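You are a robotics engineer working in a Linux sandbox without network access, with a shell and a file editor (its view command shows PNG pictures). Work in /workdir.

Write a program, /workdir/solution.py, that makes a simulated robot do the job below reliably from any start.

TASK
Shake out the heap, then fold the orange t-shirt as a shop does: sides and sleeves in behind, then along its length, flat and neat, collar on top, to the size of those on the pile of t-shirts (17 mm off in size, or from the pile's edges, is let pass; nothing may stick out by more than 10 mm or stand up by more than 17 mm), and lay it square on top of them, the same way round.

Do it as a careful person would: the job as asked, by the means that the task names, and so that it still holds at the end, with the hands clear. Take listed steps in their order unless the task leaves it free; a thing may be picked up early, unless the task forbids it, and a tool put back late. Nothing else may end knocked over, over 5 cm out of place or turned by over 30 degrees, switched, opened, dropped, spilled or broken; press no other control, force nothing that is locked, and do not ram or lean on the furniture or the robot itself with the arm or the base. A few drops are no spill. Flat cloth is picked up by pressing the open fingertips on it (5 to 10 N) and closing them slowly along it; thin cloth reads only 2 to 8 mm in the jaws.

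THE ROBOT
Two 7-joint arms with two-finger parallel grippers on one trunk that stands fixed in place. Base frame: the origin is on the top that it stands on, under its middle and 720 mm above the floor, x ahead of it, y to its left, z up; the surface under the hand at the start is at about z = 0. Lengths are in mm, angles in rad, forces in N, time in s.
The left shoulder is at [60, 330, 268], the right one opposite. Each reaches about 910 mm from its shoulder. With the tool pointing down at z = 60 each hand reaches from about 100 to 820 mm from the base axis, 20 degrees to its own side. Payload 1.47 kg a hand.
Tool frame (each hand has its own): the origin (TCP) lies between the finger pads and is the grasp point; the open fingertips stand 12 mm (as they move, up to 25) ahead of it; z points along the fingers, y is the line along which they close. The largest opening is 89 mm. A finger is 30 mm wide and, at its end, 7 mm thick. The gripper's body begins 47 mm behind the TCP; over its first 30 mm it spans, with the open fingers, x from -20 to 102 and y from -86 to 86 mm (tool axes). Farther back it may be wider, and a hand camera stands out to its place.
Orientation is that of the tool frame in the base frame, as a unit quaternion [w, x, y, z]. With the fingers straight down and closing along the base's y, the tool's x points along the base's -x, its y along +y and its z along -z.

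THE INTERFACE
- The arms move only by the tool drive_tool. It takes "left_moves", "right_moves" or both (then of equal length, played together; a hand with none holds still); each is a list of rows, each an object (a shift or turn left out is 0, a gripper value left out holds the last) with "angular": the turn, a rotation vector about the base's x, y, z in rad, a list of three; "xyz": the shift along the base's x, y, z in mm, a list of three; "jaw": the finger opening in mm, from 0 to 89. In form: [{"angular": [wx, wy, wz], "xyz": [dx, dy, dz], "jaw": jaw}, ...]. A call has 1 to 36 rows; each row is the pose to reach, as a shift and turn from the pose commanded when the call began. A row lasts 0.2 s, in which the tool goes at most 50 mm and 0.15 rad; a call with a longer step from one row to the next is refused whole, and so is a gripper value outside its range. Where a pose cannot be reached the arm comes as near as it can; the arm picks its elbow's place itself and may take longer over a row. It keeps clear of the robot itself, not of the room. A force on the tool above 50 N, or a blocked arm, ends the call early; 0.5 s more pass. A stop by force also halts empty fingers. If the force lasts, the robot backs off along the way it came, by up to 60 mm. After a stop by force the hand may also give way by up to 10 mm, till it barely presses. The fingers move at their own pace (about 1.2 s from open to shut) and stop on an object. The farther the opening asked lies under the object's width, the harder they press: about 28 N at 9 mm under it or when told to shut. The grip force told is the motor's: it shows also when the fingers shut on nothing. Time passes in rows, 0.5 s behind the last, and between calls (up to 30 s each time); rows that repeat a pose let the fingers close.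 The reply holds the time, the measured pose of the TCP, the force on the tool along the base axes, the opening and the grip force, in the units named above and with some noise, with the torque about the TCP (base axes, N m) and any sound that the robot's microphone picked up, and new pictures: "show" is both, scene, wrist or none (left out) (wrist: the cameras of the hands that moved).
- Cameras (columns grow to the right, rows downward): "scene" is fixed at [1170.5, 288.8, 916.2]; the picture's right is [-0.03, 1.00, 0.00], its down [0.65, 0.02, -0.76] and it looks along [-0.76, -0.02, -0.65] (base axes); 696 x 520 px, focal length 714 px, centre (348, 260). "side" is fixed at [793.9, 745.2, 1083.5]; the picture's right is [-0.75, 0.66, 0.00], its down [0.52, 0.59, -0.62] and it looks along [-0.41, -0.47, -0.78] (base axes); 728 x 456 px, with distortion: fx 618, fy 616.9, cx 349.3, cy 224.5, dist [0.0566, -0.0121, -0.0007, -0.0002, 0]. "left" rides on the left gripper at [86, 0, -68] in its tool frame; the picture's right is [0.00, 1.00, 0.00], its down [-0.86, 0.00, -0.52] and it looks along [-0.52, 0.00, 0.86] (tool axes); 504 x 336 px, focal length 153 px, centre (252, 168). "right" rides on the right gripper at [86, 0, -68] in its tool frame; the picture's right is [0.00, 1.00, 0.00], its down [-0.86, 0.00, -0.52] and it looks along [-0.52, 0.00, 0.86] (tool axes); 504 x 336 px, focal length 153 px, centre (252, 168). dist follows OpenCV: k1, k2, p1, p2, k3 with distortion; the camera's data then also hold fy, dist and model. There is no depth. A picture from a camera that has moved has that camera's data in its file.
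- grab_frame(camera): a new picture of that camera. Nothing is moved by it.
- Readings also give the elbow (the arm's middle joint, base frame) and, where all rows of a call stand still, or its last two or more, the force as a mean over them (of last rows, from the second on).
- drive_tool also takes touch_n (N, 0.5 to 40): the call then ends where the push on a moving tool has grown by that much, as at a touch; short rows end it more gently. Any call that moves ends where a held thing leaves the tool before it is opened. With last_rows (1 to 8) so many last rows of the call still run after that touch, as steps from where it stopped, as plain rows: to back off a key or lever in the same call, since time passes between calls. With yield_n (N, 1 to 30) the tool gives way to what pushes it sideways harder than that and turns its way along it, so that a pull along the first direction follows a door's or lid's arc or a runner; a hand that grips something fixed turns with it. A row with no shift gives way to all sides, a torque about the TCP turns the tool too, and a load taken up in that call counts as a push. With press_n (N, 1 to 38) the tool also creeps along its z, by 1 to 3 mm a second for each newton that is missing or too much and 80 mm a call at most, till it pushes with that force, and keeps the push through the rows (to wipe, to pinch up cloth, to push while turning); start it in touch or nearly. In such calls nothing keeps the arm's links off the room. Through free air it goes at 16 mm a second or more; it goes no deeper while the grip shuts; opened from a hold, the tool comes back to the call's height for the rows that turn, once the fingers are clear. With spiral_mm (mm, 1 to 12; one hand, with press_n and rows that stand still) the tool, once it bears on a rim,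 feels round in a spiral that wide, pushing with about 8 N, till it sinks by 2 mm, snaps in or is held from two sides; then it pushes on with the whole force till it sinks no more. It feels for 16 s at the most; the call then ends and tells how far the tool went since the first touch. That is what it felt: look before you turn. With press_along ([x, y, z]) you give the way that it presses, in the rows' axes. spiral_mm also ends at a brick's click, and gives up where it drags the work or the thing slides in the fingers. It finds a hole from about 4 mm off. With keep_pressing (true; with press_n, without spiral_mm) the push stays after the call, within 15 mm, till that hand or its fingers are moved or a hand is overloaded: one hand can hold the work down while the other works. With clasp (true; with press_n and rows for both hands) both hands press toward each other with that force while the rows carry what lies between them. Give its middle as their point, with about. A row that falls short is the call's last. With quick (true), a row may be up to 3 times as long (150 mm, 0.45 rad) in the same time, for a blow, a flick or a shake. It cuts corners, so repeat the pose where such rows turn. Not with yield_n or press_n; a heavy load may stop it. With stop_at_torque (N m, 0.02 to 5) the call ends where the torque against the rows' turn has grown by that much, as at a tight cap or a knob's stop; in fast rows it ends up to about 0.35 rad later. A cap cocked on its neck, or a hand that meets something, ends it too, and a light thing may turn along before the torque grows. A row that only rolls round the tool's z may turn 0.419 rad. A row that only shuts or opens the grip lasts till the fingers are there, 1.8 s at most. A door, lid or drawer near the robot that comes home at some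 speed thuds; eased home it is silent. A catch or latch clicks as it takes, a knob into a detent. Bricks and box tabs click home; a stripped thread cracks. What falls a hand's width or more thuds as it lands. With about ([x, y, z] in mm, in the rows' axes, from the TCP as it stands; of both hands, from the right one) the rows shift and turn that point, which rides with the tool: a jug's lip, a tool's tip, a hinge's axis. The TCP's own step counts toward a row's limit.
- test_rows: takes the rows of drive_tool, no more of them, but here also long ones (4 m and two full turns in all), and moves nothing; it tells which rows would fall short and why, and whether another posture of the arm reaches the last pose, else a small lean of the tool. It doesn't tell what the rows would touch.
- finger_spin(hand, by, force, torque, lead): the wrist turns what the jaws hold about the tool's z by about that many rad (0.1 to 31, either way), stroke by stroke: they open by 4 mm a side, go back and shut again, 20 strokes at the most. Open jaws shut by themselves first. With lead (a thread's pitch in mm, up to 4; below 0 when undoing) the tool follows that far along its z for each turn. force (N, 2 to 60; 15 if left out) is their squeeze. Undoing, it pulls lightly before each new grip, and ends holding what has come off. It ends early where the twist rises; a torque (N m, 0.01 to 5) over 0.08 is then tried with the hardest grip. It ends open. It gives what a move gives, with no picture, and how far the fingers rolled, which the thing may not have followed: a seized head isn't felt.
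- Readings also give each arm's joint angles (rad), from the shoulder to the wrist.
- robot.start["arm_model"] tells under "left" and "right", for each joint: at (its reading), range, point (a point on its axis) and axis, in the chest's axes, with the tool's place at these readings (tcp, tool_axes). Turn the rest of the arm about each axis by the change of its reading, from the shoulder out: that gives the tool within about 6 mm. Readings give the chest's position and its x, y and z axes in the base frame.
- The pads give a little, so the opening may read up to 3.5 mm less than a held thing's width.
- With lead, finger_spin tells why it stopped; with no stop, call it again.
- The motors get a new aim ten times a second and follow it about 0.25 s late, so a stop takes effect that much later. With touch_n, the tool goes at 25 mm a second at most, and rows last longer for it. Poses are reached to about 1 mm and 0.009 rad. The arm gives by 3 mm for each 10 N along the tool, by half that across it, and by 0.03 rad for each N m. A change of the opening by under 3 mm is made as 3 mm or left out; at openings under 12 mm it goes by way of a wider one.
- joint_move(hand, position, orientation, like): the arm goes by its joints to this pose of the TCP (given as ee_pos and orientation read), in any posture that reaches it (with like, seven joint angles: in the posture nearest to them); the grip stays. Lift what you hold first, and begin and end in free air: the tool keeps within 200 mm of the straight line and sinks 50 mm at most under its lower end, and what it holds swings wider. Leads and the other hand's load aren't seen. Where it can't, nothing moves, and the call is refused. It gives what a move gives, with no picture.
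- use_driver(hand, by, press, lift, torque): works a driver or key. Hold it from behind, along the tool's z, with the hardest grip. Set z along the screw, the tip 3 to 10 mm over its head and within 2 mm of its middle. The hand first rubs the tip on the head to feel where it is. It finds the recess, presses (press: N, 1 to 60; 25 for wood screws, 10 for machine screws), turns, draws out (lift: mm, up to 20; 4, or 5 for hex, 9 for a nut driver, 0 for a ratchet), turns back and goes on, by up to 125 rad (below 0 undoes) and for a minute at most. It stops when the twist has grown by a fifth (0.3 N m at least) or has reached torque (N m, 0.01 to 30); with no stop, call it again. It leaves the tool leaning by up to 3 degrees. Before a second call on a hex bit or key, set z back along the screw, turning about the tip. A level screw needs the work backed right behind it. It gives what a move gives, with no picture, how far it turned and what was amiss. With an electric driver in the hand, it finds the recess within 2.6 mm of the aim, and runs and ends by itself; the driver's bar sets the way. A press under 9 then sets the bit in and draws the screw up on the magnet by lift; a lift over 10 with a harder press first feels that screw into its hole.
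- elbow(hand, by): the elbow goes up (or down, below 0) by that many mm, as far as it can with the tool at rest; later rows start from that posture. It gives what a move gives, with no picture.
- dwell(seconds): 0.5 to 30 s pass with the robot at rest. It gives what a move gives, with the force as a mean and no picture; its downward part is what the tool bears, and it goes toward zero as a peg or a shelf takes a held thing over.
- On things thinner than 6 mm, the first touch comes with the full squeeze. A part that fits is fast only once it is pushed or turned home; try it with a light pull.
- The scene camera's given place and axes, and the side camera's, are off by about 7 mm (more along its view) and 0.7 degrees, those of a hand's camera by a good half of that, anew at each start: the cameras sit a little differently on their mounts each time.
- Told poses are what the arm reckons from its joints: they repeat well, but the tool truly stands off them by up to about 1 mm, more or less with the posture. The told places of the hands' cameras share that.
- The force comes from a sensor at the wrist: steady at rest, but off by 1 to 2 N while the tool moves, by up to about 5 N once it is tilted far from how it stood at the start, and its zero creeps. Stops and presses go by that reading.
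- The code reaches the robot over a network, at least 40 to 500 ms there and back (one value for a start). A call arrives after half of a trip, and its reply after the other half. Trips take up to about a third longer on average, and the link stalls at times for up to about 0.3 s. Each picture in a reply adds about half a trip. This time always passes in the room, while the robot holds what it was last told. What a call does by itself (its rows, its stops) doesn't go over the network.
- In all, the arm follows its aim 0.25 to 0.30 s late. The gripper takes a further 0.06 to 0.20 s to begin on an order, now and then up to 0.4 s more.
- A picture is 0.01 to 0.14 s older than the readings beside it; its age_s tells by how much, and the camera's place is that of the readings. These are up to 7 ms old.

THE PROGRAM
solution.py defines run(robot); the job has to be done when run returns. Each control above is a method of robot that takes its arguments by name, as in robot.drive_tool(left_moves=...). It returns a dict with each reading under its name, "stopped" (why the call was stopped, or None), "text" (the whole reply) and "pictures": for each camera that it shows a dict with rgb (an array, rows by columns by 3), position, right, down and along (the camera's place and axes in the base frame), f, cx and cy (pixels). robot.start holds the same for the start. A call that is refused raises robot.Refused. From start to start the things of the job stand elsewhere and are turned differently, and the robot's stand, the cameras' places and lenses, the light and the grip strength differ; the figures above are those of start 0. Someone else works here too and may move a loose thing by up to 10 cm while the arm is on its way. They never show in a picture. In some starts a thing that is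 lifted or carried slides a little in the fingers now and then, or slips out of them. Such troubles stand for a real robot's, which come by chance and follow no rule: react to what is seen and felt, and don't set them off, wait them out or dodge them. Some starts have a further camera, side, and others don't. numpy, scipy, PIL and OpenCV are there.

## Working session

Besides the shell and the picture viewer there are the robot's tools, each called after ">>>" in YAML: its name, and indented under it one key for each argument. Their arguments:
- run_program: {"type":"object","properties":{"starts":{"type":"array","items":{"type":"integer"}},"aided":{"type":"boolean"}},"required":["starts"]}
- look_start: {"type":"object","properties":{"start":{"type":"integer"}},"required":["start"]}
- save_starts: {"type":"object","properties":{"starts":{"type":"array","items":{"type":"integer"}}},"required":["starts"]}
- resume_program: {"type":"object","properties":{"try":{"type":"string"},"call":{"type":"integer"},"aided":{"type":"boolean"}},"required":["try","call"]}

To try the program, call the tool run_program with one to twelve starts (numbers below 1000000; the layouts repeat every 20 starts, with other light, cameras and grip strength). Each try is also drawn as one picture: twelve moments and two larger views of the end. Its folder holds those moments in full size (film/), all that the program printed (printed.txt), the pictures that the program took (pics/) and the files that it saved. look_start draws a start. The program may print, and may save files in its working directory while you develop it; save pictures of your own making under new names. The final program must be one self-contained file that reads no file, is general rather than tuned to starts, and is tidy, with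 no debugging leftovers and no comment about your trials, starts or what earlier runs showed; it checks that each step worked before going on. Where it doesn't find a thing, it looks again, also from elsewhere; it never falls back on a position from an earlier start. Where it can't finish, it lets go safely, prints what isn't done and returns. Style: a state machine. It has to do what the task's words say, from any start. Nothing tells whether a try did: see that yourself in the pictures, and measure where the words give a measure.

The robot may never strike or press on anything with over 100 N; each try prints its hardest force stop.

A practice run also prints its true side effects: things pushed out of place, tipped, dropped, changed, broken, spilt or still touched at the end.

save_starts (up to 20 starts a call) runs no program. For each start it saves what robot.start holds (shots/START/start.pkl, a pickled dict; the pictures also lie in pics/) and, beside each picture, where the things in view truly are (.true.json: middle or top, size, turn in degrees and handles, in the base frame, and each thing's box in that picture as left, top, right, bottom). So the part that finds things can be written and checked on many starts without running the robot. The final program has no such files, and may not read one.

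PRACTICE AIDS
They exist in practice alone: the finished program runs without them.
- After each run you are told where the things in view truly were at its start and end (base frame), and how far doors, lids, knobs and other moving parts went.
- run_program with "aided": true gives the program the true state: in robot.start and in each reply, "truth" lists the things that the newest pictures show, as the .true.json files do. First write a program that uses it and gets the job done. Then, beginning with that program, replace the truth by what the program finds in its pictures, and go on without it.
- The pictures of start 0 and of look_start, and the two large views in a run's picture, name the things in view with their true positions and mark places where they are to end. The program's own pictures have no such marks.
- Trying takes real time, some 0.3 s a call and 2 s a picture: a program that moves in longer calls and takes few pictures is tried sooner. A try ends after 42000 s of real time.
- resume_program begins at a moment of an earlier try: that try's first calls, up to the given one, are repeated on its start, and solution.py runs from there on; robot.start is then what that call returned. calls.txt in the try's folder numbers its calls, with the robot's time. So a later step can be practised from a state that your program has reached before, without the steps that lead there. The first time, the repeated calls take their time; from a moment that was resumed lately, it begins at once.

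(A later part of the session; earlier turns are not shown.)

```bash
cd /workdir; ls; wc -l src/*; cat src/a_head.py src/b_arm.py
```

```text
__pycache__
dev
mock
pics
runs
shots
solution.py
src
src_v012
src_v013
src_x2
start0
view
  101 src/a_head.py
  135 src/b_arm.py
  304 src/c_plan.py
  355 src/d_see.py
  186 src/e_move.py
  162 src/f_shape.py
  252 src/g_paths.py
  308 src/h_job.py
 1803 total
"""Shakes out the orange t-shirt, folds it as a shop does and lays it on the pile.

Lengths are in mm, angles in rad, forces in N, all in the robot's base frame.
"""
import itertools
from contextlib import suppress
from dataclasses import dataclass, replace

import cv2
import numpy as np
from scipy import ndimage
from scipy.optimize import least_squares
from scipy.spatial.transform import Rotation

HANDS = ("left", "right")
UP = np.array([0.0, 0.0, 1.0])


class Setback(Exception):
    """A step did not work out; the state machine looks again and carries on from what it sees."""


class Moved(Setback):
    """Something no longer lies where it was seen."""


class DeadEnd(Setback):
    """A step has been tried as often as makes sense."""


# ---------------------------------------------------------------- plane geometry

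def unit(v):
    v = np.asarray(v, float)
    return v / np.maximum(np.linalg.norm(v, axis=-1, keepdims=True), 1e-9)


def heading(v):
    v = np.asarray(v, float)
    return np.arctan2(v[..., 1], v[..., 0])


def direction(angle):
    return np.stack([np.cos(angle), np.sin(angle)], -1)


def left_of(v):
    v = np.asarray(v, float)
    return np.stack([-v[..., 1], v[..., 0]], -1)


def wrap(angle, period=2 * np.pi):
    return (angle + period / 2) % period - period / 2


def length(v):
    return np.linalg.norm(v, axis=-1)


def at_height(xy, z):
    xy = np.asarray(xy, float)[..., :2]
    return np.concatenate([xy, np.broadcast_to(z, xy.shape[:-1])[..., None]], -1)


@dataclass
class Frame:
    """A place on the table with a forward direction; local points are (ahead, to the left)."""
    origin: np.ndarray
    angle: float

    @property
    def ahead(self):
        return direction(self.angle)

    @property
    def left(self):
        return left_of(self.ahead)

    def world(self, local):
        local = np.asarray(local, float)
        return self.origin + local[..., :1] * self.ahead + local[..., 1:2] * self.left

    def local(self, points):
        offset = np.asarray(points, float)[..., :2] - self.origin
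        return np.stack([offset @ self.ahead, offset @ self.left], -1)


@dataclass
class Box(Frame):
    """A rectangle about its origin, up to a height."""
    size: np.ndarray = None
    top: float = 0.0

    def distance(self, points):
        """Signed distance in the plane from the outline, below 0 inside."""
        over = np.abs(self.local(points)) - self.size / 2
        return length(np.maximum(over, 0)) + np.minimum(over.max(-1), 0)

    def corners(self):
        return self.world(np.array([[1, 1], [1, -1], [-1, -1], [-1, 1]]) * self.size / 2)


# ---------------------------------------------------------------- the arms' shape and reach

# (link, from, to, radius) with all joints at zero; from the shoulder, y toward the robot's middle
LINK_CAPSULES = [
    (0, (0, 0, -225), (0, 0, -110), 72), (1, (0, 0, -60), (0, 0, -60), 62), (1, (0, -12, 0), (0, 30, 0), 62),
    (2, (0, 76, 0), (0, 70, 95), 60), (2, (0, 30, 130), (0, 0, 190), 60),
    (3, (10, 0, 245), (52, 0, 293), 45),
    (4, (52, -62, 293), (-15, -55, 365), 40), (4, (-25, -15, 410), (-25, 0, 460), 42),
    (5, (-25, -20, 500), (-25, -58, 545), 38), (5, (-25, -68, 590), (-25, -66, 635), 38),
    (6, (-25, 0, 635), (-60, 0, 630), 44), (6, (-101, 0, 622), (-101, 0, 735), 45)]
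# (centre in the tool frame, radius), with the fingers half open
HAND_BALLS = [((0, 22, -85), 42), ((0, -22, -85), 42), ((-26, 0, -92), 28), ((48, 0, -100), 26), ((81, 0, -76), 26),
              ((0, 46, -45), 24), ((0, -46, -45), 24), ((0, 16, 6), 17), ((0, -16, 6), 17)]
POST_BALLS = ([((0, 0, 15), 46)] + [((x, 0, 60), 38) for x in (18, -30, -85)]
              + [((-48, 0, z), 26) for z in range(100, 900, 40)])
JOINT_MM = 200.0     # what a radian of room at a joint's limit counts as, in mm of clearance


def rotation_vectors(matrices):
    return Rotation.from_matrix(matrices.reshape(-1, 3, 3)).as_rotvec().reshape(matrices.shape[:-1])


def rotation_matrices(vectors):
    return Rotation.from_rotvec(vectors.reshape(-1, 3)).as_matrix().reshape(vectors.shape + (3,))


def ball_gap(centres, radii, others, other_radii):
    """The smallest gap between two sets of balls; leading axes are broadcast."""
    a, b = centres.astype(np.float32), others.astype(np.float32)
    a = np.concatenate([-2 * a, np.einsum("...i,...i", a, a)[..., None] + 1, np.ones_like(a[..., :1])], -1)
    b = np.concatenate([b, np.ones_like(b[..., :1]), np.einsum("...i,...i", b, b)[..., None]], -1)
    gaps = np.sqrt(a @ np.ascontiguousarray(np.swapaxes(b, -1, -2)))
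    gaps -= (radii[:, None] + other_radii).astype(np.float32)
    return gaps.reshape(gaps.shape[:-2] + (-1,)).min(-1).astype(float)


class Arm:
    """Kinematics of one arm for many postures at once."""

    def __init__(self, start, hand):
        model, chest = start["arm_model"][hand], np.array(start["chest position"], float)
        axes = np.array(start["chest axes"], float)
        self.limits = np.array(model["range"], float)
        self._set(np.array(model["point"]) @ axes + chest, np.array(model["axis"]) @ axes,
                  np.array(model["tcp"]) @ axes + chest, (np.array(model["tool_axes"]) @ axes).T)
        turns, shifts = self._links(-np.array([model["at"]], float))
        self._set(*(part[0] for part in self._geometry(turns, shifts)))
        self.shoulder = self.points[0]
        inward = np.array([1, -np.sign(self.shoulder[1]), 1])
        balls = []
        for link, a, b, radius in LINK_CAPSULES:
            count = int(np.ceil(length(np.subtract(b, a)) / (1.3 * radius))) + 1
            balls += [(link, self.shoulder + p * inward, radius) for p in np.linspace(a, b, count)]
        balls += [(7, self.tcp + self.tool @ centre, radius) for centre, radius in HAND_BALLS]
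        self.ball_link, self.ball_centre, self.radii = (np.array(part) for part in zip(*balls))
        self.is_finger = np.arange(len(balls)) >= len(balls) - 2

    def _set(self, points, axes, tcp, tool):
        self.points, self.axes, self.tcp = points, unit(axes), tcp
        self.tool = Rotation.from_matrix(tool).as_matrix()
        self.cross = np.cross(np.eye(3)[None], self.axes[:, None])

    def _links(self, q):
        turns, shifts = np.empty((len(q), 8, 3, 3)), np.zeros((len(q), 8, 3))
        turns[:, 0] = np.eye(3)
        own = (np.eye(3) + np.sin(q)[..., None, None] * self.cross
               + (1 - np.cos(q))[..., None, None] * (self.cross @ self.cross))
        for i in range(7):
            turns[:, i + 1] = turns[:, i] @ own[:, i]
            shifts[:, i + 1] = shifts[:, i] + (turns[:, i] - turns[:, i + 1]) @ self.points[i]
        return turns, shifts

    def _geometry(self, turns, shifts):
        points = np.einsum("nkij,kj->nki", turns[:, :7], self.points) + shifts[:, :7]
        axes = np.einsum("nkij,kj->nki", turns[:, :7], self.axes)
        return points, axes, turns[:, 7] @ self.tcp + shifts[:, 7], turns[:, 7] @ self.tool

    def pose(self, q):
        return self._geometry(*self._links(q))[2:]

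    def balls(self, q):
        turns, shifts = self._links(q.reshape(-1, 7))
        centres = np.concatenate([self.ball_centre[self.ball_link == link] @ np.swapaxes(turns[:, link], 1, 2)
                                  + shifts[:, link, None] for link in range(8)], 1)
        return centres.reshape(q.shape[:-1] + centres.shape[1:])

    def step(self, q, position, turn, rounds=3):
        """The postures that the controller reaches from q, and by how many mm they miss."""
        for i in range(rounds + 1):
            points, axes, tcp, tool = self._geometry(*self._links(q))
            miss = turn @ np.swapaxes(tool, 1, 2)
            error = np.concatenate([(position - tcp) / 1000, np.stack(
                [miss[:, 2, 1] - miss[:, 1, 2], miss[:, 0, 2] - miss[:, 2, 0], miss[:, 1, 0] - miss[:, 0, 1]], 1) / 2], 1)
            if i == rounds:
                return q, 1000 * length(error[:, :3]) + 150 * length(error[:, 3:])
            jacobian = np.concatenate([np.cross(axes, tcp[:, None] - points) / 1000, axes], 2)
            gram = np.swapaxes(jacobian, 1, 2) @ jacobian + 1e-4 * np.eye(6)
            change = (jacobian @ np.linalg.solve(gram, error[..., None]))[..., 0]
            q = q + change * np.minimum(1, 0.6 / np.maximum(np.abs(change).max(1, keepdims=True), 1e-9))

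    def posture(self, position, turn):
        """Elbow-up postures with the arm in one upright plane, and by how many mm they miss."""
        upper, fore, hand = np.diff([self.points[1], self.points[3], self.points[5], self.tcp], axis=0)[:, ::2]
        wrist = position - turn[:, :, 2] * hand[1] - self.shoulder
        azimuth = heading(wrist)
        lean = np.arctan2((turn[:, :2, 2] * direction(azimuth)).sum(1), -turn[:, 2, 2])
        out, up = length(wrist[:, :2]) + hand[0] * np.cos(lean), wrist[:, 2] + hand[0] * np.sin(lean)
        a, b = length(upper), length(fore)
        bend = np.arccos(np.clip((out ** 2 + up ** 2 - a * a - b * b) / (2 * a * b), -0.95, 0.99))
        q = np.zeros((len(position), 7))
        q[:, 0] = azimuth * self.axes[0, 2]
        q[:, 1] = np.arctan2(out, up) - np.arctan2(b * np.sin(bend), a + b * np.cos(bend)) - np.arctan2(*upper)
        q[:, 3] = bend + np.arctan2(*upper) - np.arctan2(*fore)
        q[:, 5] = np.pi - lean - q[:, 1] - q[:, 3]
        roll = np.swapaxes(self.pose(q)[1], 1, 2) @ turn
        q[:, 6] = heading(roll[:, :2, 0]) * (self.axes[6] @ self.tool[:, 2])
        return self.step(q, position, turn, 4)

    def follow(self, positions, turns):
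        """The postures along paths (paths by steps by ...), and by how many mm they miss."""
        reached = [self.posture(positions[:, 0], turns[:, 0])]
        for i in range(1, positions.shape[1]):
            reached.append(self.step(reached[-1][0], positions[:, i], turns[:, i]))
        return (np.stack(part, 1) for part in zip(*reached))

    def joint_room(self, q):
        """Room to the joints' limits and to the stretched elbow, in mm of clearance."""
        room = np.minimum(q - self.limits[:, 0], self.limits[:, 1] - q).min(-1)
        return JOINT_MM * np.minimum(room, q[..., 3] - 0.6)

    def self_gap(self, balls):
        near, far = self.ball_link <= 2, self.ball_link >= 6
        return ball_gap(balls[..., near, :], self.radii[near], balls[..., far, :], self.radii[far])
```

```bash
cd /workdir; cat src/c_plan.py src/e_move.py
```

```text
# ---------------------------------------------------------------- planning of hand paths
# A track is an array of keys, each [x, y of the fingertips, height of their lowest corner, heading of the closing
# line, lean of the fingers along that line and across it, 1 where the hand may lean any way, opening of the jaws].

TIP = 25.0               # from the TCP to the half-shut fingertips
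FINGER_WIDTH, FINGER_THICKNESS = 30.0, 7.0
MOST_PITCH = 0.55
FURNITURE_TOP = 325.0    # the arms stay above this wherever the floor is not seen beside the table
SAFE = 0.0               # margins are in mm beyond the clearance that is asked for
COMFORT, AMPLE = 14.0, 25.0
TIGHTEST = -8.0          # the least margin with which a path is still taken; the balls are then just apart
CROSSING = 30.0          # how far the right hand may be to the left of the left one at no cost
# how far a hand may be turned, leant and pitched away from its track, to gain room
TAKING_PLAY, CARRYING_PLAY, DROPPING_PLAY = (0.5, 0.0, 0.5), (0.7, 0.8, 0.6), (0.5, 0.35, 0.5)


def other_hand(hand):
    return HANDS[1 - HANDS.index(hand)]


def worth(margin):
    """Clearance is worth having up to a point, and lacking it costs dearly."""
    return np.where(margin < SAFE, 3 * margin - 10 - 100 * (margin < TIGHTEST), 0.6 * np.minimum(margin, AMPLE))


def key(xy, z, closing, lean=0.0, pitch=0.0, free=0.0, opening=0.0):
    xy = np.asarray(xy, float)
    return np.stack(np.broadcast_arrays(xy[..., 0], xy[..., 1], z, closing, lean, pitch, free, opening), -1).astype(float)


def track(*keys):
    return np.stack(np.broadcast_arrays(*keys), -2)


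def raised(keys, by):
    return keys + by * np.eye(8)[2]


def opened(keys, opening):
    return keys + (opening - keys[..., 7:]) * np.eye(8)[7]


def turned(keys, by):
    """The same fingertip path and lean with the hand turned about the upright."""
    by = np.asarray(by)[..., None]
    keys = keys + by * np.eye(8)[3]
    keys[..., 4:6] = keys[..., 4:6] * np.cos(by) - left_of(keys[..., 4:6]) * np.sin(by)
    return keys


def subdivide(keys, counts):
    parts = [keys[..., i, None, :] + (keys[..., i + 1, None, :] - keys[..., i, None, :])
             * (np.arange(1, n + 1) / n)[:, None] for i, n in enumerate(counts) if n]
    return np.concatenate([keys[..., :1, :]] + parts, -2)


def steps_between(keys, mm=80.0, rad=0.35):
    """Into how many steps each leg is cut for checking; legs that hardly move are left out."""
    change = np.diff(keys, axis=-2)
    need = np.maximum(length(change[..., :3]) / mm, length(change[..., 3:6]) / rad)
    return np.ceil(need.max(tuple(range(need.ndim - 1))) - 0.15).astype(int)


def corner_drop(turns, opening):
    """How far the lowest corner of the fingertips lies under their middle."""
    return np.abs(turns[..., 2, 0]) * FINGER_WIDTH / 2 + np.abs(turns[..., 2, 1]) * (opening / 2 + FINGER_THICKNESS)


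def tool_poses(arm, keys):
    """TCP positions and orientations for keys, leaning as far as the arm's reach asks for."""
    offset = keys[..., :2] - arm.shoulder[:2]
    radial, closing = unit(offset), direction(keys[..., 3])
    across = left_of(closing)
    wished = keys[..., 4:5] * closing + keys[..., 5:6] * across
    leans = np.linspace(-0.9, 1.2, 43)
    out = length(offset)[..., None] - 272 * np.sin(leans) - 76 * np.cos(leans)
    up = keys[..., 2:3] + 272 * np.cos(leans) - 76 * np.sin(leans) - arm.shoulder[2]
    span = np.hypot(out, up)
    extra = leans - (wished * radial).sum(-1, keepdims=True)
    strain = np.maximum(np.maximum(span - 615, 195 - span), np.maximum(130 - out, 0)) + 25 * np.abs(extra)
    weight = np.exp(strain.min(-1, keepdims=True) - strain)
    need = (weight * extra).sum(-1) / weight.sum(-1)
    share = (radial * across).sum(-1)
    pitch = np.clip(need * share / np.maximum(share ** 2, 0.3), -MOST_PITCH - keys[..., 5], MOST_PITCH - keys[..., 5])
    free = keys[..., 6:7]
    lean = wished + (1 - free) * pitch[..., None] * across + free * need[..., None] * radial
    upright = np.stack([at_height(across, 0), at_height(closing, 0), np.broadcast_to(-UP, keys[..., :3].shape)], -1)
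    turns = rotation_matrices(at_height(-left_of(lean), 0)) @ upright
    return keys[..., :3] - TIP * turns[..., 2] + corner_drop(turns, keys[..., 7])[..., None] * UP, turns


def leaning_apart(tracks):
    """Hands that work close together point at each other a little, which keeps the wrists apart."""
    tracks = [t.copy() for t in tracks]
    for own, other in itertools.permutations(tracks, 2):
        toward = other[..., :2] - own[..., :2]
        lean = np.clip((200 - length(toward)) / 300, 0, 0.25)
        own[..., 5] += lean * (unit(toward) * left_of(direction(own[..., 3]))).sum(-1)
    return tracks


@dataclass
class Plan:
    """The track of each hand that works, and the postures in which both arms begin."""
    keys: dict
    starts: dict
    margin: float
    cost: float

    @property
    def score(self):
        return worth(self.margin) - self.cost

    @property
    def promise(self):
        """The score to be hoped for once the hands have been leant out of the way."""
        return min(self.margin, AMPLE) / 2 + 2 * min(self.margin + 50, 0) - self.cost


class Planner:
    """Rates paths by their clearance from the room, the pile and the robot itself."""

    def __init__(self, start):
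        self.arms = {hand: Arm(start, hand) for hand in HANDS}
        self.post = np.array([c for c, _ in POST_BALLS], float), np.array([r for _, r in POST_BALLS], float)
        self.room = None
        self.pile = None
        self.chance, self.doubt = np.random.default_rng(0), 0.0    # doubt blurs the costs, so that a retry goes another way
        self.rests = {hand: self._rest_postures(hand) for hand in HANDS}

    def clearance(self, hand, q):
        """The margins of each posture, one for each kind of obstacle, and the arm's balls."""
        arm = self.arms[hand]
        balls = arm.balls(q)
        moving = arm.ball_link >= 2
        centres, radii, finger = balls[..., moving, :], arm.radii[moving], arm.is_finger[moving]
        bottom = centres[..., 2] - radii
        gaps = [arm.joint_room(q) - 6, arm.self_gap(balls) - 15, ball_gap(centres, radii, *self.post) - 12,
                np.where(finger, np.inf, 2 * bottom - 4).min(-1)]
        if self.room is not None:
            beside, above = self.room.furniture_distance(centres), centres[..., 2] - FURNITURE_TOP
            gap = np.hypot(np.maximum(beside, 0), np.maximum(above, 0)) + np.minimum(np.maximum(beside, above), 0)
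            gaps.append((gap - radii - np.where(arm.ball_link[moving] > 2, 10, 14)).min(-1))
        if self.pile is not None:
            gap = np.maximum(self.pile.distance(centres) - radii, bottom - self.pile.top)
            gaps.append(np.where(finger, 4 * gap + 40, 2 * gap - 4).min(-1))
        return np.stack(gaps, -1), balls

    def between_arms(self, balls):
        return ball_gap(balls["left"], self.arms["left"].radii, balls["right"], self.arms["right"].radii) - 10

    def rate(self, hand, keys, counts):
        """Margins (by path, step and kind), first postures and balls for a batch of one hand's tracks."""
        postures, miss = self.arms[hand].follow(*tool_poses(self.arms[hand], subdivide(keys, counts)))
        margins, balls = self.clearance(hand, postures)
        return np.concatenate([margins, AMPLE + 5 - 10 * miss[..., None]], -1), postures[:, 0], balls

    def options(self, tracks, turns=(0.0, np.pi), orders=None):
        """All plans for each of a batch of jobs; tracks holds one or two arrays (jobs by keys by 8).

        The hands may swap tracks, and each may be turned by any of turns.
        """
        tracks, jobs = leaning_apart(tracks), len(tracks[0])
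        counts = steps_between(np.array(tracks))
        variants = [np.concatenate([turned(t, turn) for turn in turns]) for t in tracks]
        found = [[] for _ in range(jobs)]
        for hands in orders or itertools.permutations(HANDS, len(tracks)):
            rated = {hand: (keys, *self.rate(hand, keys, counts)) for hand, keys in zip(hands, variants)}
            for choice in itertools.product(range(len(turns)), repeat=len(hands)):
                keys, margins, starts, balls = ({hand: rated[hand][part][c * jobs:(c + 1) * jobs] for hand, c in zip(hands, choice)}
                                                for part in range(4))
                cost = sum(0.5 * np.abs(starts[hand][:, 6]) + 12 * abs(wrap(turns[c], np.pi)) for hand, c in zip(hands, choice))
                cost = cost + self.doubt * self.chance.random(jobs)
                if len(hands) == 2:
                    gap = self.between_arms(balls).min(-1)
                    cost += np.maximum((keys["right"] - keys["left"])[..., 1].max(-1) - CROSSING, 0)
                else:
                    idle = other_hand(hands[0])
                    gaps = self.between_arms({**balls, idle: self.arms[idle].balls(self.rests[idle])[:, None, None]}).min(-1)
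                    rest = np.argmax(np.minimum(gaps, 2 * AMPLE), 0)
                    gap, starts[idle] = gaps[rest, np.arange(jobs)], self.rests[idle][rest]
                margin = np.min([gap] + [m.min((1, 2)) for m in margins.values()], 0)
                for job in range(jobs):
                    found[job].append(Plan({hand: k[job] for hand, k in keys.items()},
                                           {hand: q[job] for hand, q in starts.items()}, margin[job], cost[job]))
        return found

    def promises(self, tracks, **freedom):
        """For each of a batch of jobs, what its best plan promises."""
        return np.array([max(plan.promise for plan in plans) for first in range(0, len(tracks[0]), 18)
                         for plans in self.options([t[first:first + 18] for t in tracks], **freedom)])

    def ease(self, plan):
        """Turns and leans the hands, key by key, as little as gives their tracks room."""
        hands, keys = list(plan.keys), np.array(list(plan.keys.values()))
        last = keys.shape[1] - 7
        phase = np.clip(np.arange(keys.shape[1]) - 3, 0, last)
        spread = np.array([TAKING_PLAY] + [CARRYING_PLAY] * (last - 1) + [DROPPING_PLAY])
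        counts = steps_between(keys)
        counts[3:-3] = np.maximum(counts[3:-3], 3)
        resting = {hand: self.arms[hand].balls(q) for hand, q in plan.starts.items()}

        def try_out(xs):
            change = (np.tanh(xs).reshape(len(xs), len(hands), -1, 3) * spread)[:, :, phase]
            eased = turned(keys, change[..., 0])
            eased[..., 4:6] += change[..., 1:]
            rated = [self.rate(hand, eased[:, i], counts) for i, hand in enumerate(hands)]
            gaps = self.between_arms({**resting, **{hand: r[2] for hand, r in zip(hands, rated)}})
            margins = np.concatenate([gaps] + [r[0].reshape(len(xs), -1) for r in rated], 1)
            lack = np.maximum(COMFORT - margins, 0)
            return np.concatenate([lack * (1 + np.minimum(lack, 30) / 10), 6 * xs], 1), eased

        def slopes(x):
            misses = try_out(x + 0.05 * np.eye(len(x) + 1, len(x)))[0]
            return (misses[:-1] - misses[-1]).T / 0.05

        x = least_squares(lambda x: try_out(x[None])[0][0], np.zeros(len(hands) * spread.size), slopes, max_nfev=12, ftol=0.02).x
        return self.checked(replace(plan, keys=dict(zip(hands, try_out(x[None])[1][0])), cost=plan.cost + np.tanh(x) @ np.tanh(x)))

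    def checked(self, plan):
        """The plan with its margin found in small steps."""
        counts = steps_between(np.array(list(plan.keys.values())), 30.0, 0.13)
        balls, starts, margins = {hand: self.arms[hand].balls(q) for hand, q in plan.starts.items()}, dict(plan.starts), []
        for hand, keys in plan.keys.items():
            own, (starts[hand],), balls[hand] = self.rate(hand, keys[None], counts)
            margins.append(own.min())
        return Plan(plan.keys, starts, min(self.between_arms(balls).min(), *margins), plan.cost)

    def best_plan(self, jobs, costs=0.0, tries=4, **freedom):
        """The best plan for any of several jobs, each a list of tracks; and that job's number."""
        plans = []
        options = self.options([np.array(role) for role in zip(*jobs)], **freedom)
        for number, cost in enumerate(np.broadcast_to(costs, len(jobs))):
            plans += [(replace(plan, cost=plan.cost + cost), number) for plan in options[number]]
        plan, number = max(plans, key=lambda entry: entry[0].score)
        best = self.checked(plan), number
        for plan, number in sorted(plans, key=lambda entry: -entry[0].promise)[:tries]:
            if best[0].score < worth(COMFORT) - plan.cost - 6:
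                best = max(best, (self.ease(plan), number), key=lambda entry: entry[0].score)
        return best

    def best_of_many(self, jobs, costs, **freedom):
        """The same for so many jobs that only the most promising ones are looked into."""
        few = np.argsort(costs - self.promises([np.array(role) for role in zip(*jobs)], **freedom))[:6]
        plan, number = self.best_plan([jobs[i] for i in few], costs[few], **freedom)
        return plan, few[number]

    def foot_distance(self, points):
        """How far points on the table are from where the robot stands on it."""
        feet = [(arm.shoulder[:2], 66) for arm in self.arms.values()] + [(np.array([5.0, 0.0]), 50)]
        return np.min([length(points - centre) - radius for centre, radius in feet], 0)

    def posture(self, hand, keys):
        return self.arms[hand].posture(*tool_poses(self.arms[hand], keys))[0]

    def lookout(self, hand, radius=380, inward=0.2, z=440, turn=0.3, pitch=0.4):
        """A high pose from which the hand's camera overlooks the table."""
        shoulder = self.arms[hand].shoulder[:2]
        side = -np.sign(shoulder[1])
        return key(shoulder + radius * direction(side * inward), z, side * (inward + turn) - np.pi / 2, pitch=pitch, free=1)

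    def _rest_postures(self, hand):
        return self.posture(hand, np.array([self.lookout(hand), self.lookout(hand, 380, -0.45, 450, 0.9, 0.3),
                                            self.lookout(hand, 270, -0.1, 560, 0.3, 0.2), self.lookout(hand, 420, -1.1, 480, 0.9, 0.3)]))

    def _straight_margins(self, hand, starts, ends, other):
        """The margins of moves by the joints, while the other arm stands in the posture other."""
        postures, idle = np.linspace(starts, ends, 14, axis=1), other_hand(hand)
        margins, balls = self.clearance(hand, postures)
        heights = self.arms[hand].pose(postures.reshape(-1, 7))[0][:, 2].reshape(len(postures), -1)
        margins = np.minimum(margins.min(-1), self.between_arms({hand: balls, idle: self.arms[idle].balls(other)}))
        return np.minimum(margins.min(1), heights.min(1) - np.minimum(heights[:, [0, -1]].min(1), 170) + 35), margins[:, 0]

    def _way(self, hand, start, end, other, bends):
        """The margin and the postures of one arm's way: straight, or by the best of so many bends."""
        (margin,), (first,) = self._straight_margins(hand, start[None], end[None], other)
        way = [end]
        if bends and margin < AMPLE / 2:
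            vias = start + (end - start) * self.chance.random((bends, 7)) + self.chance.normal(0, 0.25, (bends, 7))
            margins = np.minimum(self._straight_margins(hand, np.tile(start, (bends, 1)), vias, other)[0],
                                 self._straight_margins(hand, vias, np.tile(end, (bends, 1)), other)[0])
            margins[self.arms[hand].pose(vias)[0][:, 2] < 150] = -np.inf
            if margins.max() > margin + 3:
                margin, way = margins.max(), [vias[margins.argmax()], end]
        return margin - min(first, 0), way

    def route(self, now, goals):
        """Legs (hand, posture) that take the arms, one at a time, to their goals; and the route's margin."""
        known, best = {}, (-np.inf, None, None)
        for bends, detours in itertools.product((0, 40), sorted(itertools.product(range(5), repeat=2), key=np.count_nonzero)):
            for first, then in itertools.product(itertools.permutations(HANDS), repeat=2):
                steps = [(hand, self.rests[hand][i - 1]) for hand, i in zip(first, detours) if i]
                state, legs, margin = dict(now), [], AMPLE
                for hand, end in steps + [(hand, goals[hand]) for hand in then]:
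                    if np.abs(end - state[hand]).max() > 0.03:
                        name = hand, bends, np.array([state["left"], state["right"], end]).tobytes()
                        known[name] = known.get(name) or self._way(hand, state[hand], end, state[other_hand(hand)], bends)
                        margin, state[hand] = min(margin, known[name][0]), end
                        legs += [(hand, posture) for posture in known[name][1]]
                best = max(best, (worth(margin) - 4 * len(legs), margin, legs), key=lambda route: route[0])
            if best[1] > (SAFE if bends else AMPLE / 2):
                break
        return best[2], best[1]

# ---------------------------------------------------------------- moving

FAST, STEADY, SLOW = 48.0, 32.0, 16.0     # mm in a row
WIDE = 89.0
PRESS = 7.0
HOVER = 130.0
CAMERA_PLACE = np.array([86.0, 0.0, -68.0])                          # of a hand's camera, in the tool frame
CAMERA_AXES = np.array([[0, 1, 0], [-0.86, 0, -0.52], [-0.52, 0, 0.86]])    # its right, down and along


class Hands:
    """The two hands: their readings, paths of rows, and travel through free air."""

    def __init__(self, robot, planner):
        self.robot, self.planner, self.reading = robot, planner, dict(robot.start)
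        self.force_zero = {hand: np.zeros(3) for hand in HANDS}

    def joints(self, hand):
        return np.array(self.reading[hand + "_joint angles"], float)

    def width(self, hand):
        return float(self.reading[hand + "_width"])

    def force(self, hand):
        return np.array(self.reading[hand + "_wrist_force"], float) - self.force_zero[hand]

    def pose(self, hand):
        """The pose that the hand is told to hold: where it presses, a little below where it is."""
        w, x, y, z = self.reading[hand + "_orientation"]
        give = max(self.force(hand)[2] - 1.0, 0.0) / 2.2
        return np.array(self.reading[hand + "_ee_pos"], float) - give * UP, Rotation.from_quat([x, y, z, w]).as_matrix()

    def fingertips(self, hand):
        position, turn = self.pose(hand)
        return position + TIP * turn[:, 2] - corner_drop(turn, self.width(hand)) * UP

    def drive(self, rows, **options):
        """One call of rows; returns why it was stopped, if it was."""
        try:
            reply = self.robot.drive_tool(**{hand + "_moves": moves for hand, moves in rows.items()}, **options)
        except self.robot.Refused as refusal:
            raise Setback(f"a move was refused ({refusal})")
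        self.reading.update(reply)
        return reply["stopped"]

    def set_jaws(self, opening, hands=HANDS):
        hands = [hand for hand in hands if abs(self.width(hand) - opening) > 3.5]
        if hands:
            self.drive({hand: [{"jaw": float(opening)}] for hand in hands})

    def _leg(self, hand, start, end, count):
        """Poses from the key start, or from where the hand is, to the key end."""
        arm = self.planner.arms[hand]
        if start is not None:
            return tool_poses(arm, np.linspace(start, end, count + 1))
        (position, turn), (last_position, last_turn) = self.pose(hand), tool_poses(arm, end)
        shares = np.linspace(0, 1, count + 1)[:, None]
        return (position + shares * (last_position - position),
                rotation_matrices(shares * rotation_vectors(last_turn @ turn.T)) @ turn)

    def follow(self, keys, paces, **options):
        """Takes the hands through their keys, each at its pace; returns why it was stopped."""
        rows, most_turn = {hand: [] for hand in keys}, 0.4 if options.get("quick") else 0.135
        for i, pace in enumerate(np.broadcast_to(paces, len(next(iter(keys.values()))))):
            for count in range(1, 200):
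                legs = {hand: self._leg(hand, k[i - 1] if i else None, k[i], count) for hand, k in keys.items()}
                if all(length(np.diff(p, axis=0)).max() <= pace
                       and length(rotation_vectors(r[1:] @ np.swapaxes(r[:-1], 1, 2))).max() <= most_turn for p, r in legs.values()):
                    break
            for hand, (positions, turns) in legs.items():
                rows[hand] += [(position, turn, keys[hand][i, 7]) for position, turn in zip(positions[1:], turns[1:])]
        origins = {hand: self.pose(hand) for hand in keys}
        for first in range(0, len(rows[next(iter(keys))]), 36):
            call = {hand: [] for hand in keys}
            for hand, (origin, facing) in list(origins.items()):
                for position, turn, jaw in rows[hand][first:first + 36]:
                    call[hand].append({"xyz": (position - origin).tolist(), "jaw": float(jaw),
                                       "angular": rotation_vectors(turn @ facing.T).tolist()})
                    origins[hand] = position, turn
            stopped = self.drive(call, **options)
            if stopped:
                return stopped
        return None

    def shake(self, swing, times, hands=HANDS):
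        rows = [{"xyz": [float(v) for v in swing]}, {"xyz": [0.0, 0.0, 0.0]}] * times
        return self.drive({hand: rows for hand in hands}, quick=True)

    def press(self, hands):
        """Presses the open fingertips on the cloth."""
        for least in (4.5, 4.5, 4.5, 3.0, 2.5):
            light = [hand for hand in hands if not least < self.force(hand)[2] < 12]
            if not light:
                return
            self.drive({hand: [{}] * 3 for hand in light}, press_n=PRESS, press_along=[0.0, 0.0, -1.0])
        raise Setback("the fingertips find nothing to press on")

    def rise(self, height):
        """Takes hands that are lower than this straight up."""
        lifts = {hand: height - self.fingertips(hand)[2] for hand in HANDS if self.fingertips(hand)[2] < height - 15}
        if lifts:
            shares = np.linspace(0, 1, int(max(lifts.values()) / FAST) + 2)[1:]
            self.drive({hand: [{"xyz": [0.0, 0.0, float(lift * share)]} for share in shares] for hand, lift in lifts.items()})

    def way_to(self, goals):
        return self.planner.route({hand: self.joints(hand) for hand in HANDS}, goals)

    def travel(self, goals):
        """Takes the empty hands through free air to these postures."""
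        legs, margin = self.way_to(goals)
        if margin < TIGHTEST:
            raise Setback("the arms have no clear way")
        for hand, posture in legs:
            self._joint_move(hand, posture)
        self.force_zero = {hand: np.array(self.reading[hand + "_wrist_force"], float) for hand in HANDS}

    def _joint_move(self, hand, posture, splits=2):
        (position,), (turn,) = self.planner.arms[hand].pose(posture[None])
        x, y, z, w = Rotation.from_matrix(turn).as_quat()
        try:
            reply = self.robot.joint_move(hand=hand, position=position.tolist(), like=posture.tolist(),
                                          orientation=[float(v) for v in (w, x, y, z)])
        except self.robot.Refused as refusal:
            if not splits:
                raise Setback(f"the {hand} arm can't get there ({refusal})")
            self._joint_move(hand, (self.joints(hand) + posture) / 2, splits - 1)
            return self._joint_move(hand, posture, splits - 1)
        self.reading.update(reply)
        if reply["stopped"] or length(self.pose(hand)[0] - position) > 15:
            raise Setback(f"the {hand} arm did not arrive ({reply['stopped']})")


class Eyes:
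    """Takes pictures from suitable places and keeps what is known of the room."""

    def __init__(self, robot, hands, planner):
        self.robot, self.hands, self.planner = robot, hands, planner
        self.room = None

    def snap(self, hand):
        view = View(self.robot.grab_frame(camera=hand)["pictures"][hand])
        if self.room is not None:
            self.room.add(hand, view)
        return view

    def survey(self):
        """Looks all round from above; learns the room and returns the views."""
        self.hands.rise(400)
        self.hands.set_jaws(WIDE)
        views, self.room = [], None
        for turn, pitch in ((-1.4, 0.0), (1.3, 0.15), (-0.5, 0.55), (0.3, 0.4)):
            self.hands.travel({hand: self.planner.posture(hand, self.planner.lookout(hand, turn=turn, pitch=pitch)[None])[0]
                               for hand in HANDS})
            views += [(hand, self.snap(hand)) for hand in HANDS]
        self.room = self.planner.room = Room(views)
        return [view for _, view in views[::-1]]

    def look(self, centre, size):
        """Views of a spot: first from straight above it, then from where the other hand waits."""
        height, back = np.clip(0.75 * size + 150, 300, 520), max(0.5 * size - 130, 0) + 25
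        facings, pitches, backs = (part.ravel() for part in np.meshgrid(np.arange(8) * np.pi / 4, (0.55, 0.25), (back, back + 130)))
        keys = key(centre - backs[:, None] * direction(facings), height - 124, facings - np.pi / 2, pitch=pitches, free=1)
        rim = at_height(centre + (0.55 * size + 20) * direction(np.arange(12) * np.pi / 6), 0)

        def merit(plan):
            (hand,) = plan.keys
            (position,), (turn,) = self.planner.arms[hand].pose(plan.starts[hand][None])
            camera = position + turn @ CAMERA_PLACE
            right, down, along = CAMERA_AXES @ turn.T @ (rim - camera).T
            cut_off = np.max([np.abs(right) - 1.5 * along, -down - along, down - 0.3 * along], 0).clip(0).max()
            return (worth(plan.margin) - 0.5 * cut_off - 0.1 * length(camera[:2] - centre)
                    - 3 * np.abs(plan.starts[hand][[2, 4, 6]]).sum())

        plans = [plan for options in self.planner.options([keys[:, None]], turns=(0.0,)) for plan in options]
        plan = self.reachable(sorted((plan for plan in plans if plan.margin >= TIGHTEST), key=merit, reverse=True)[:8])
        self.hands.travel(plan.starts)
        self.hands.set_jaws(WIDE)
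        (hand,) = plan.keys
        return [self.snap(hand), self.snap(other_hand(hand))]

    def reachable(self, plans):
        for plan in plans:
            if self.hands.way_to(plan.starts)[1] >= TIGHTEST:
                return plan
        raise Setback("no hand gets above the spot to look at")
```

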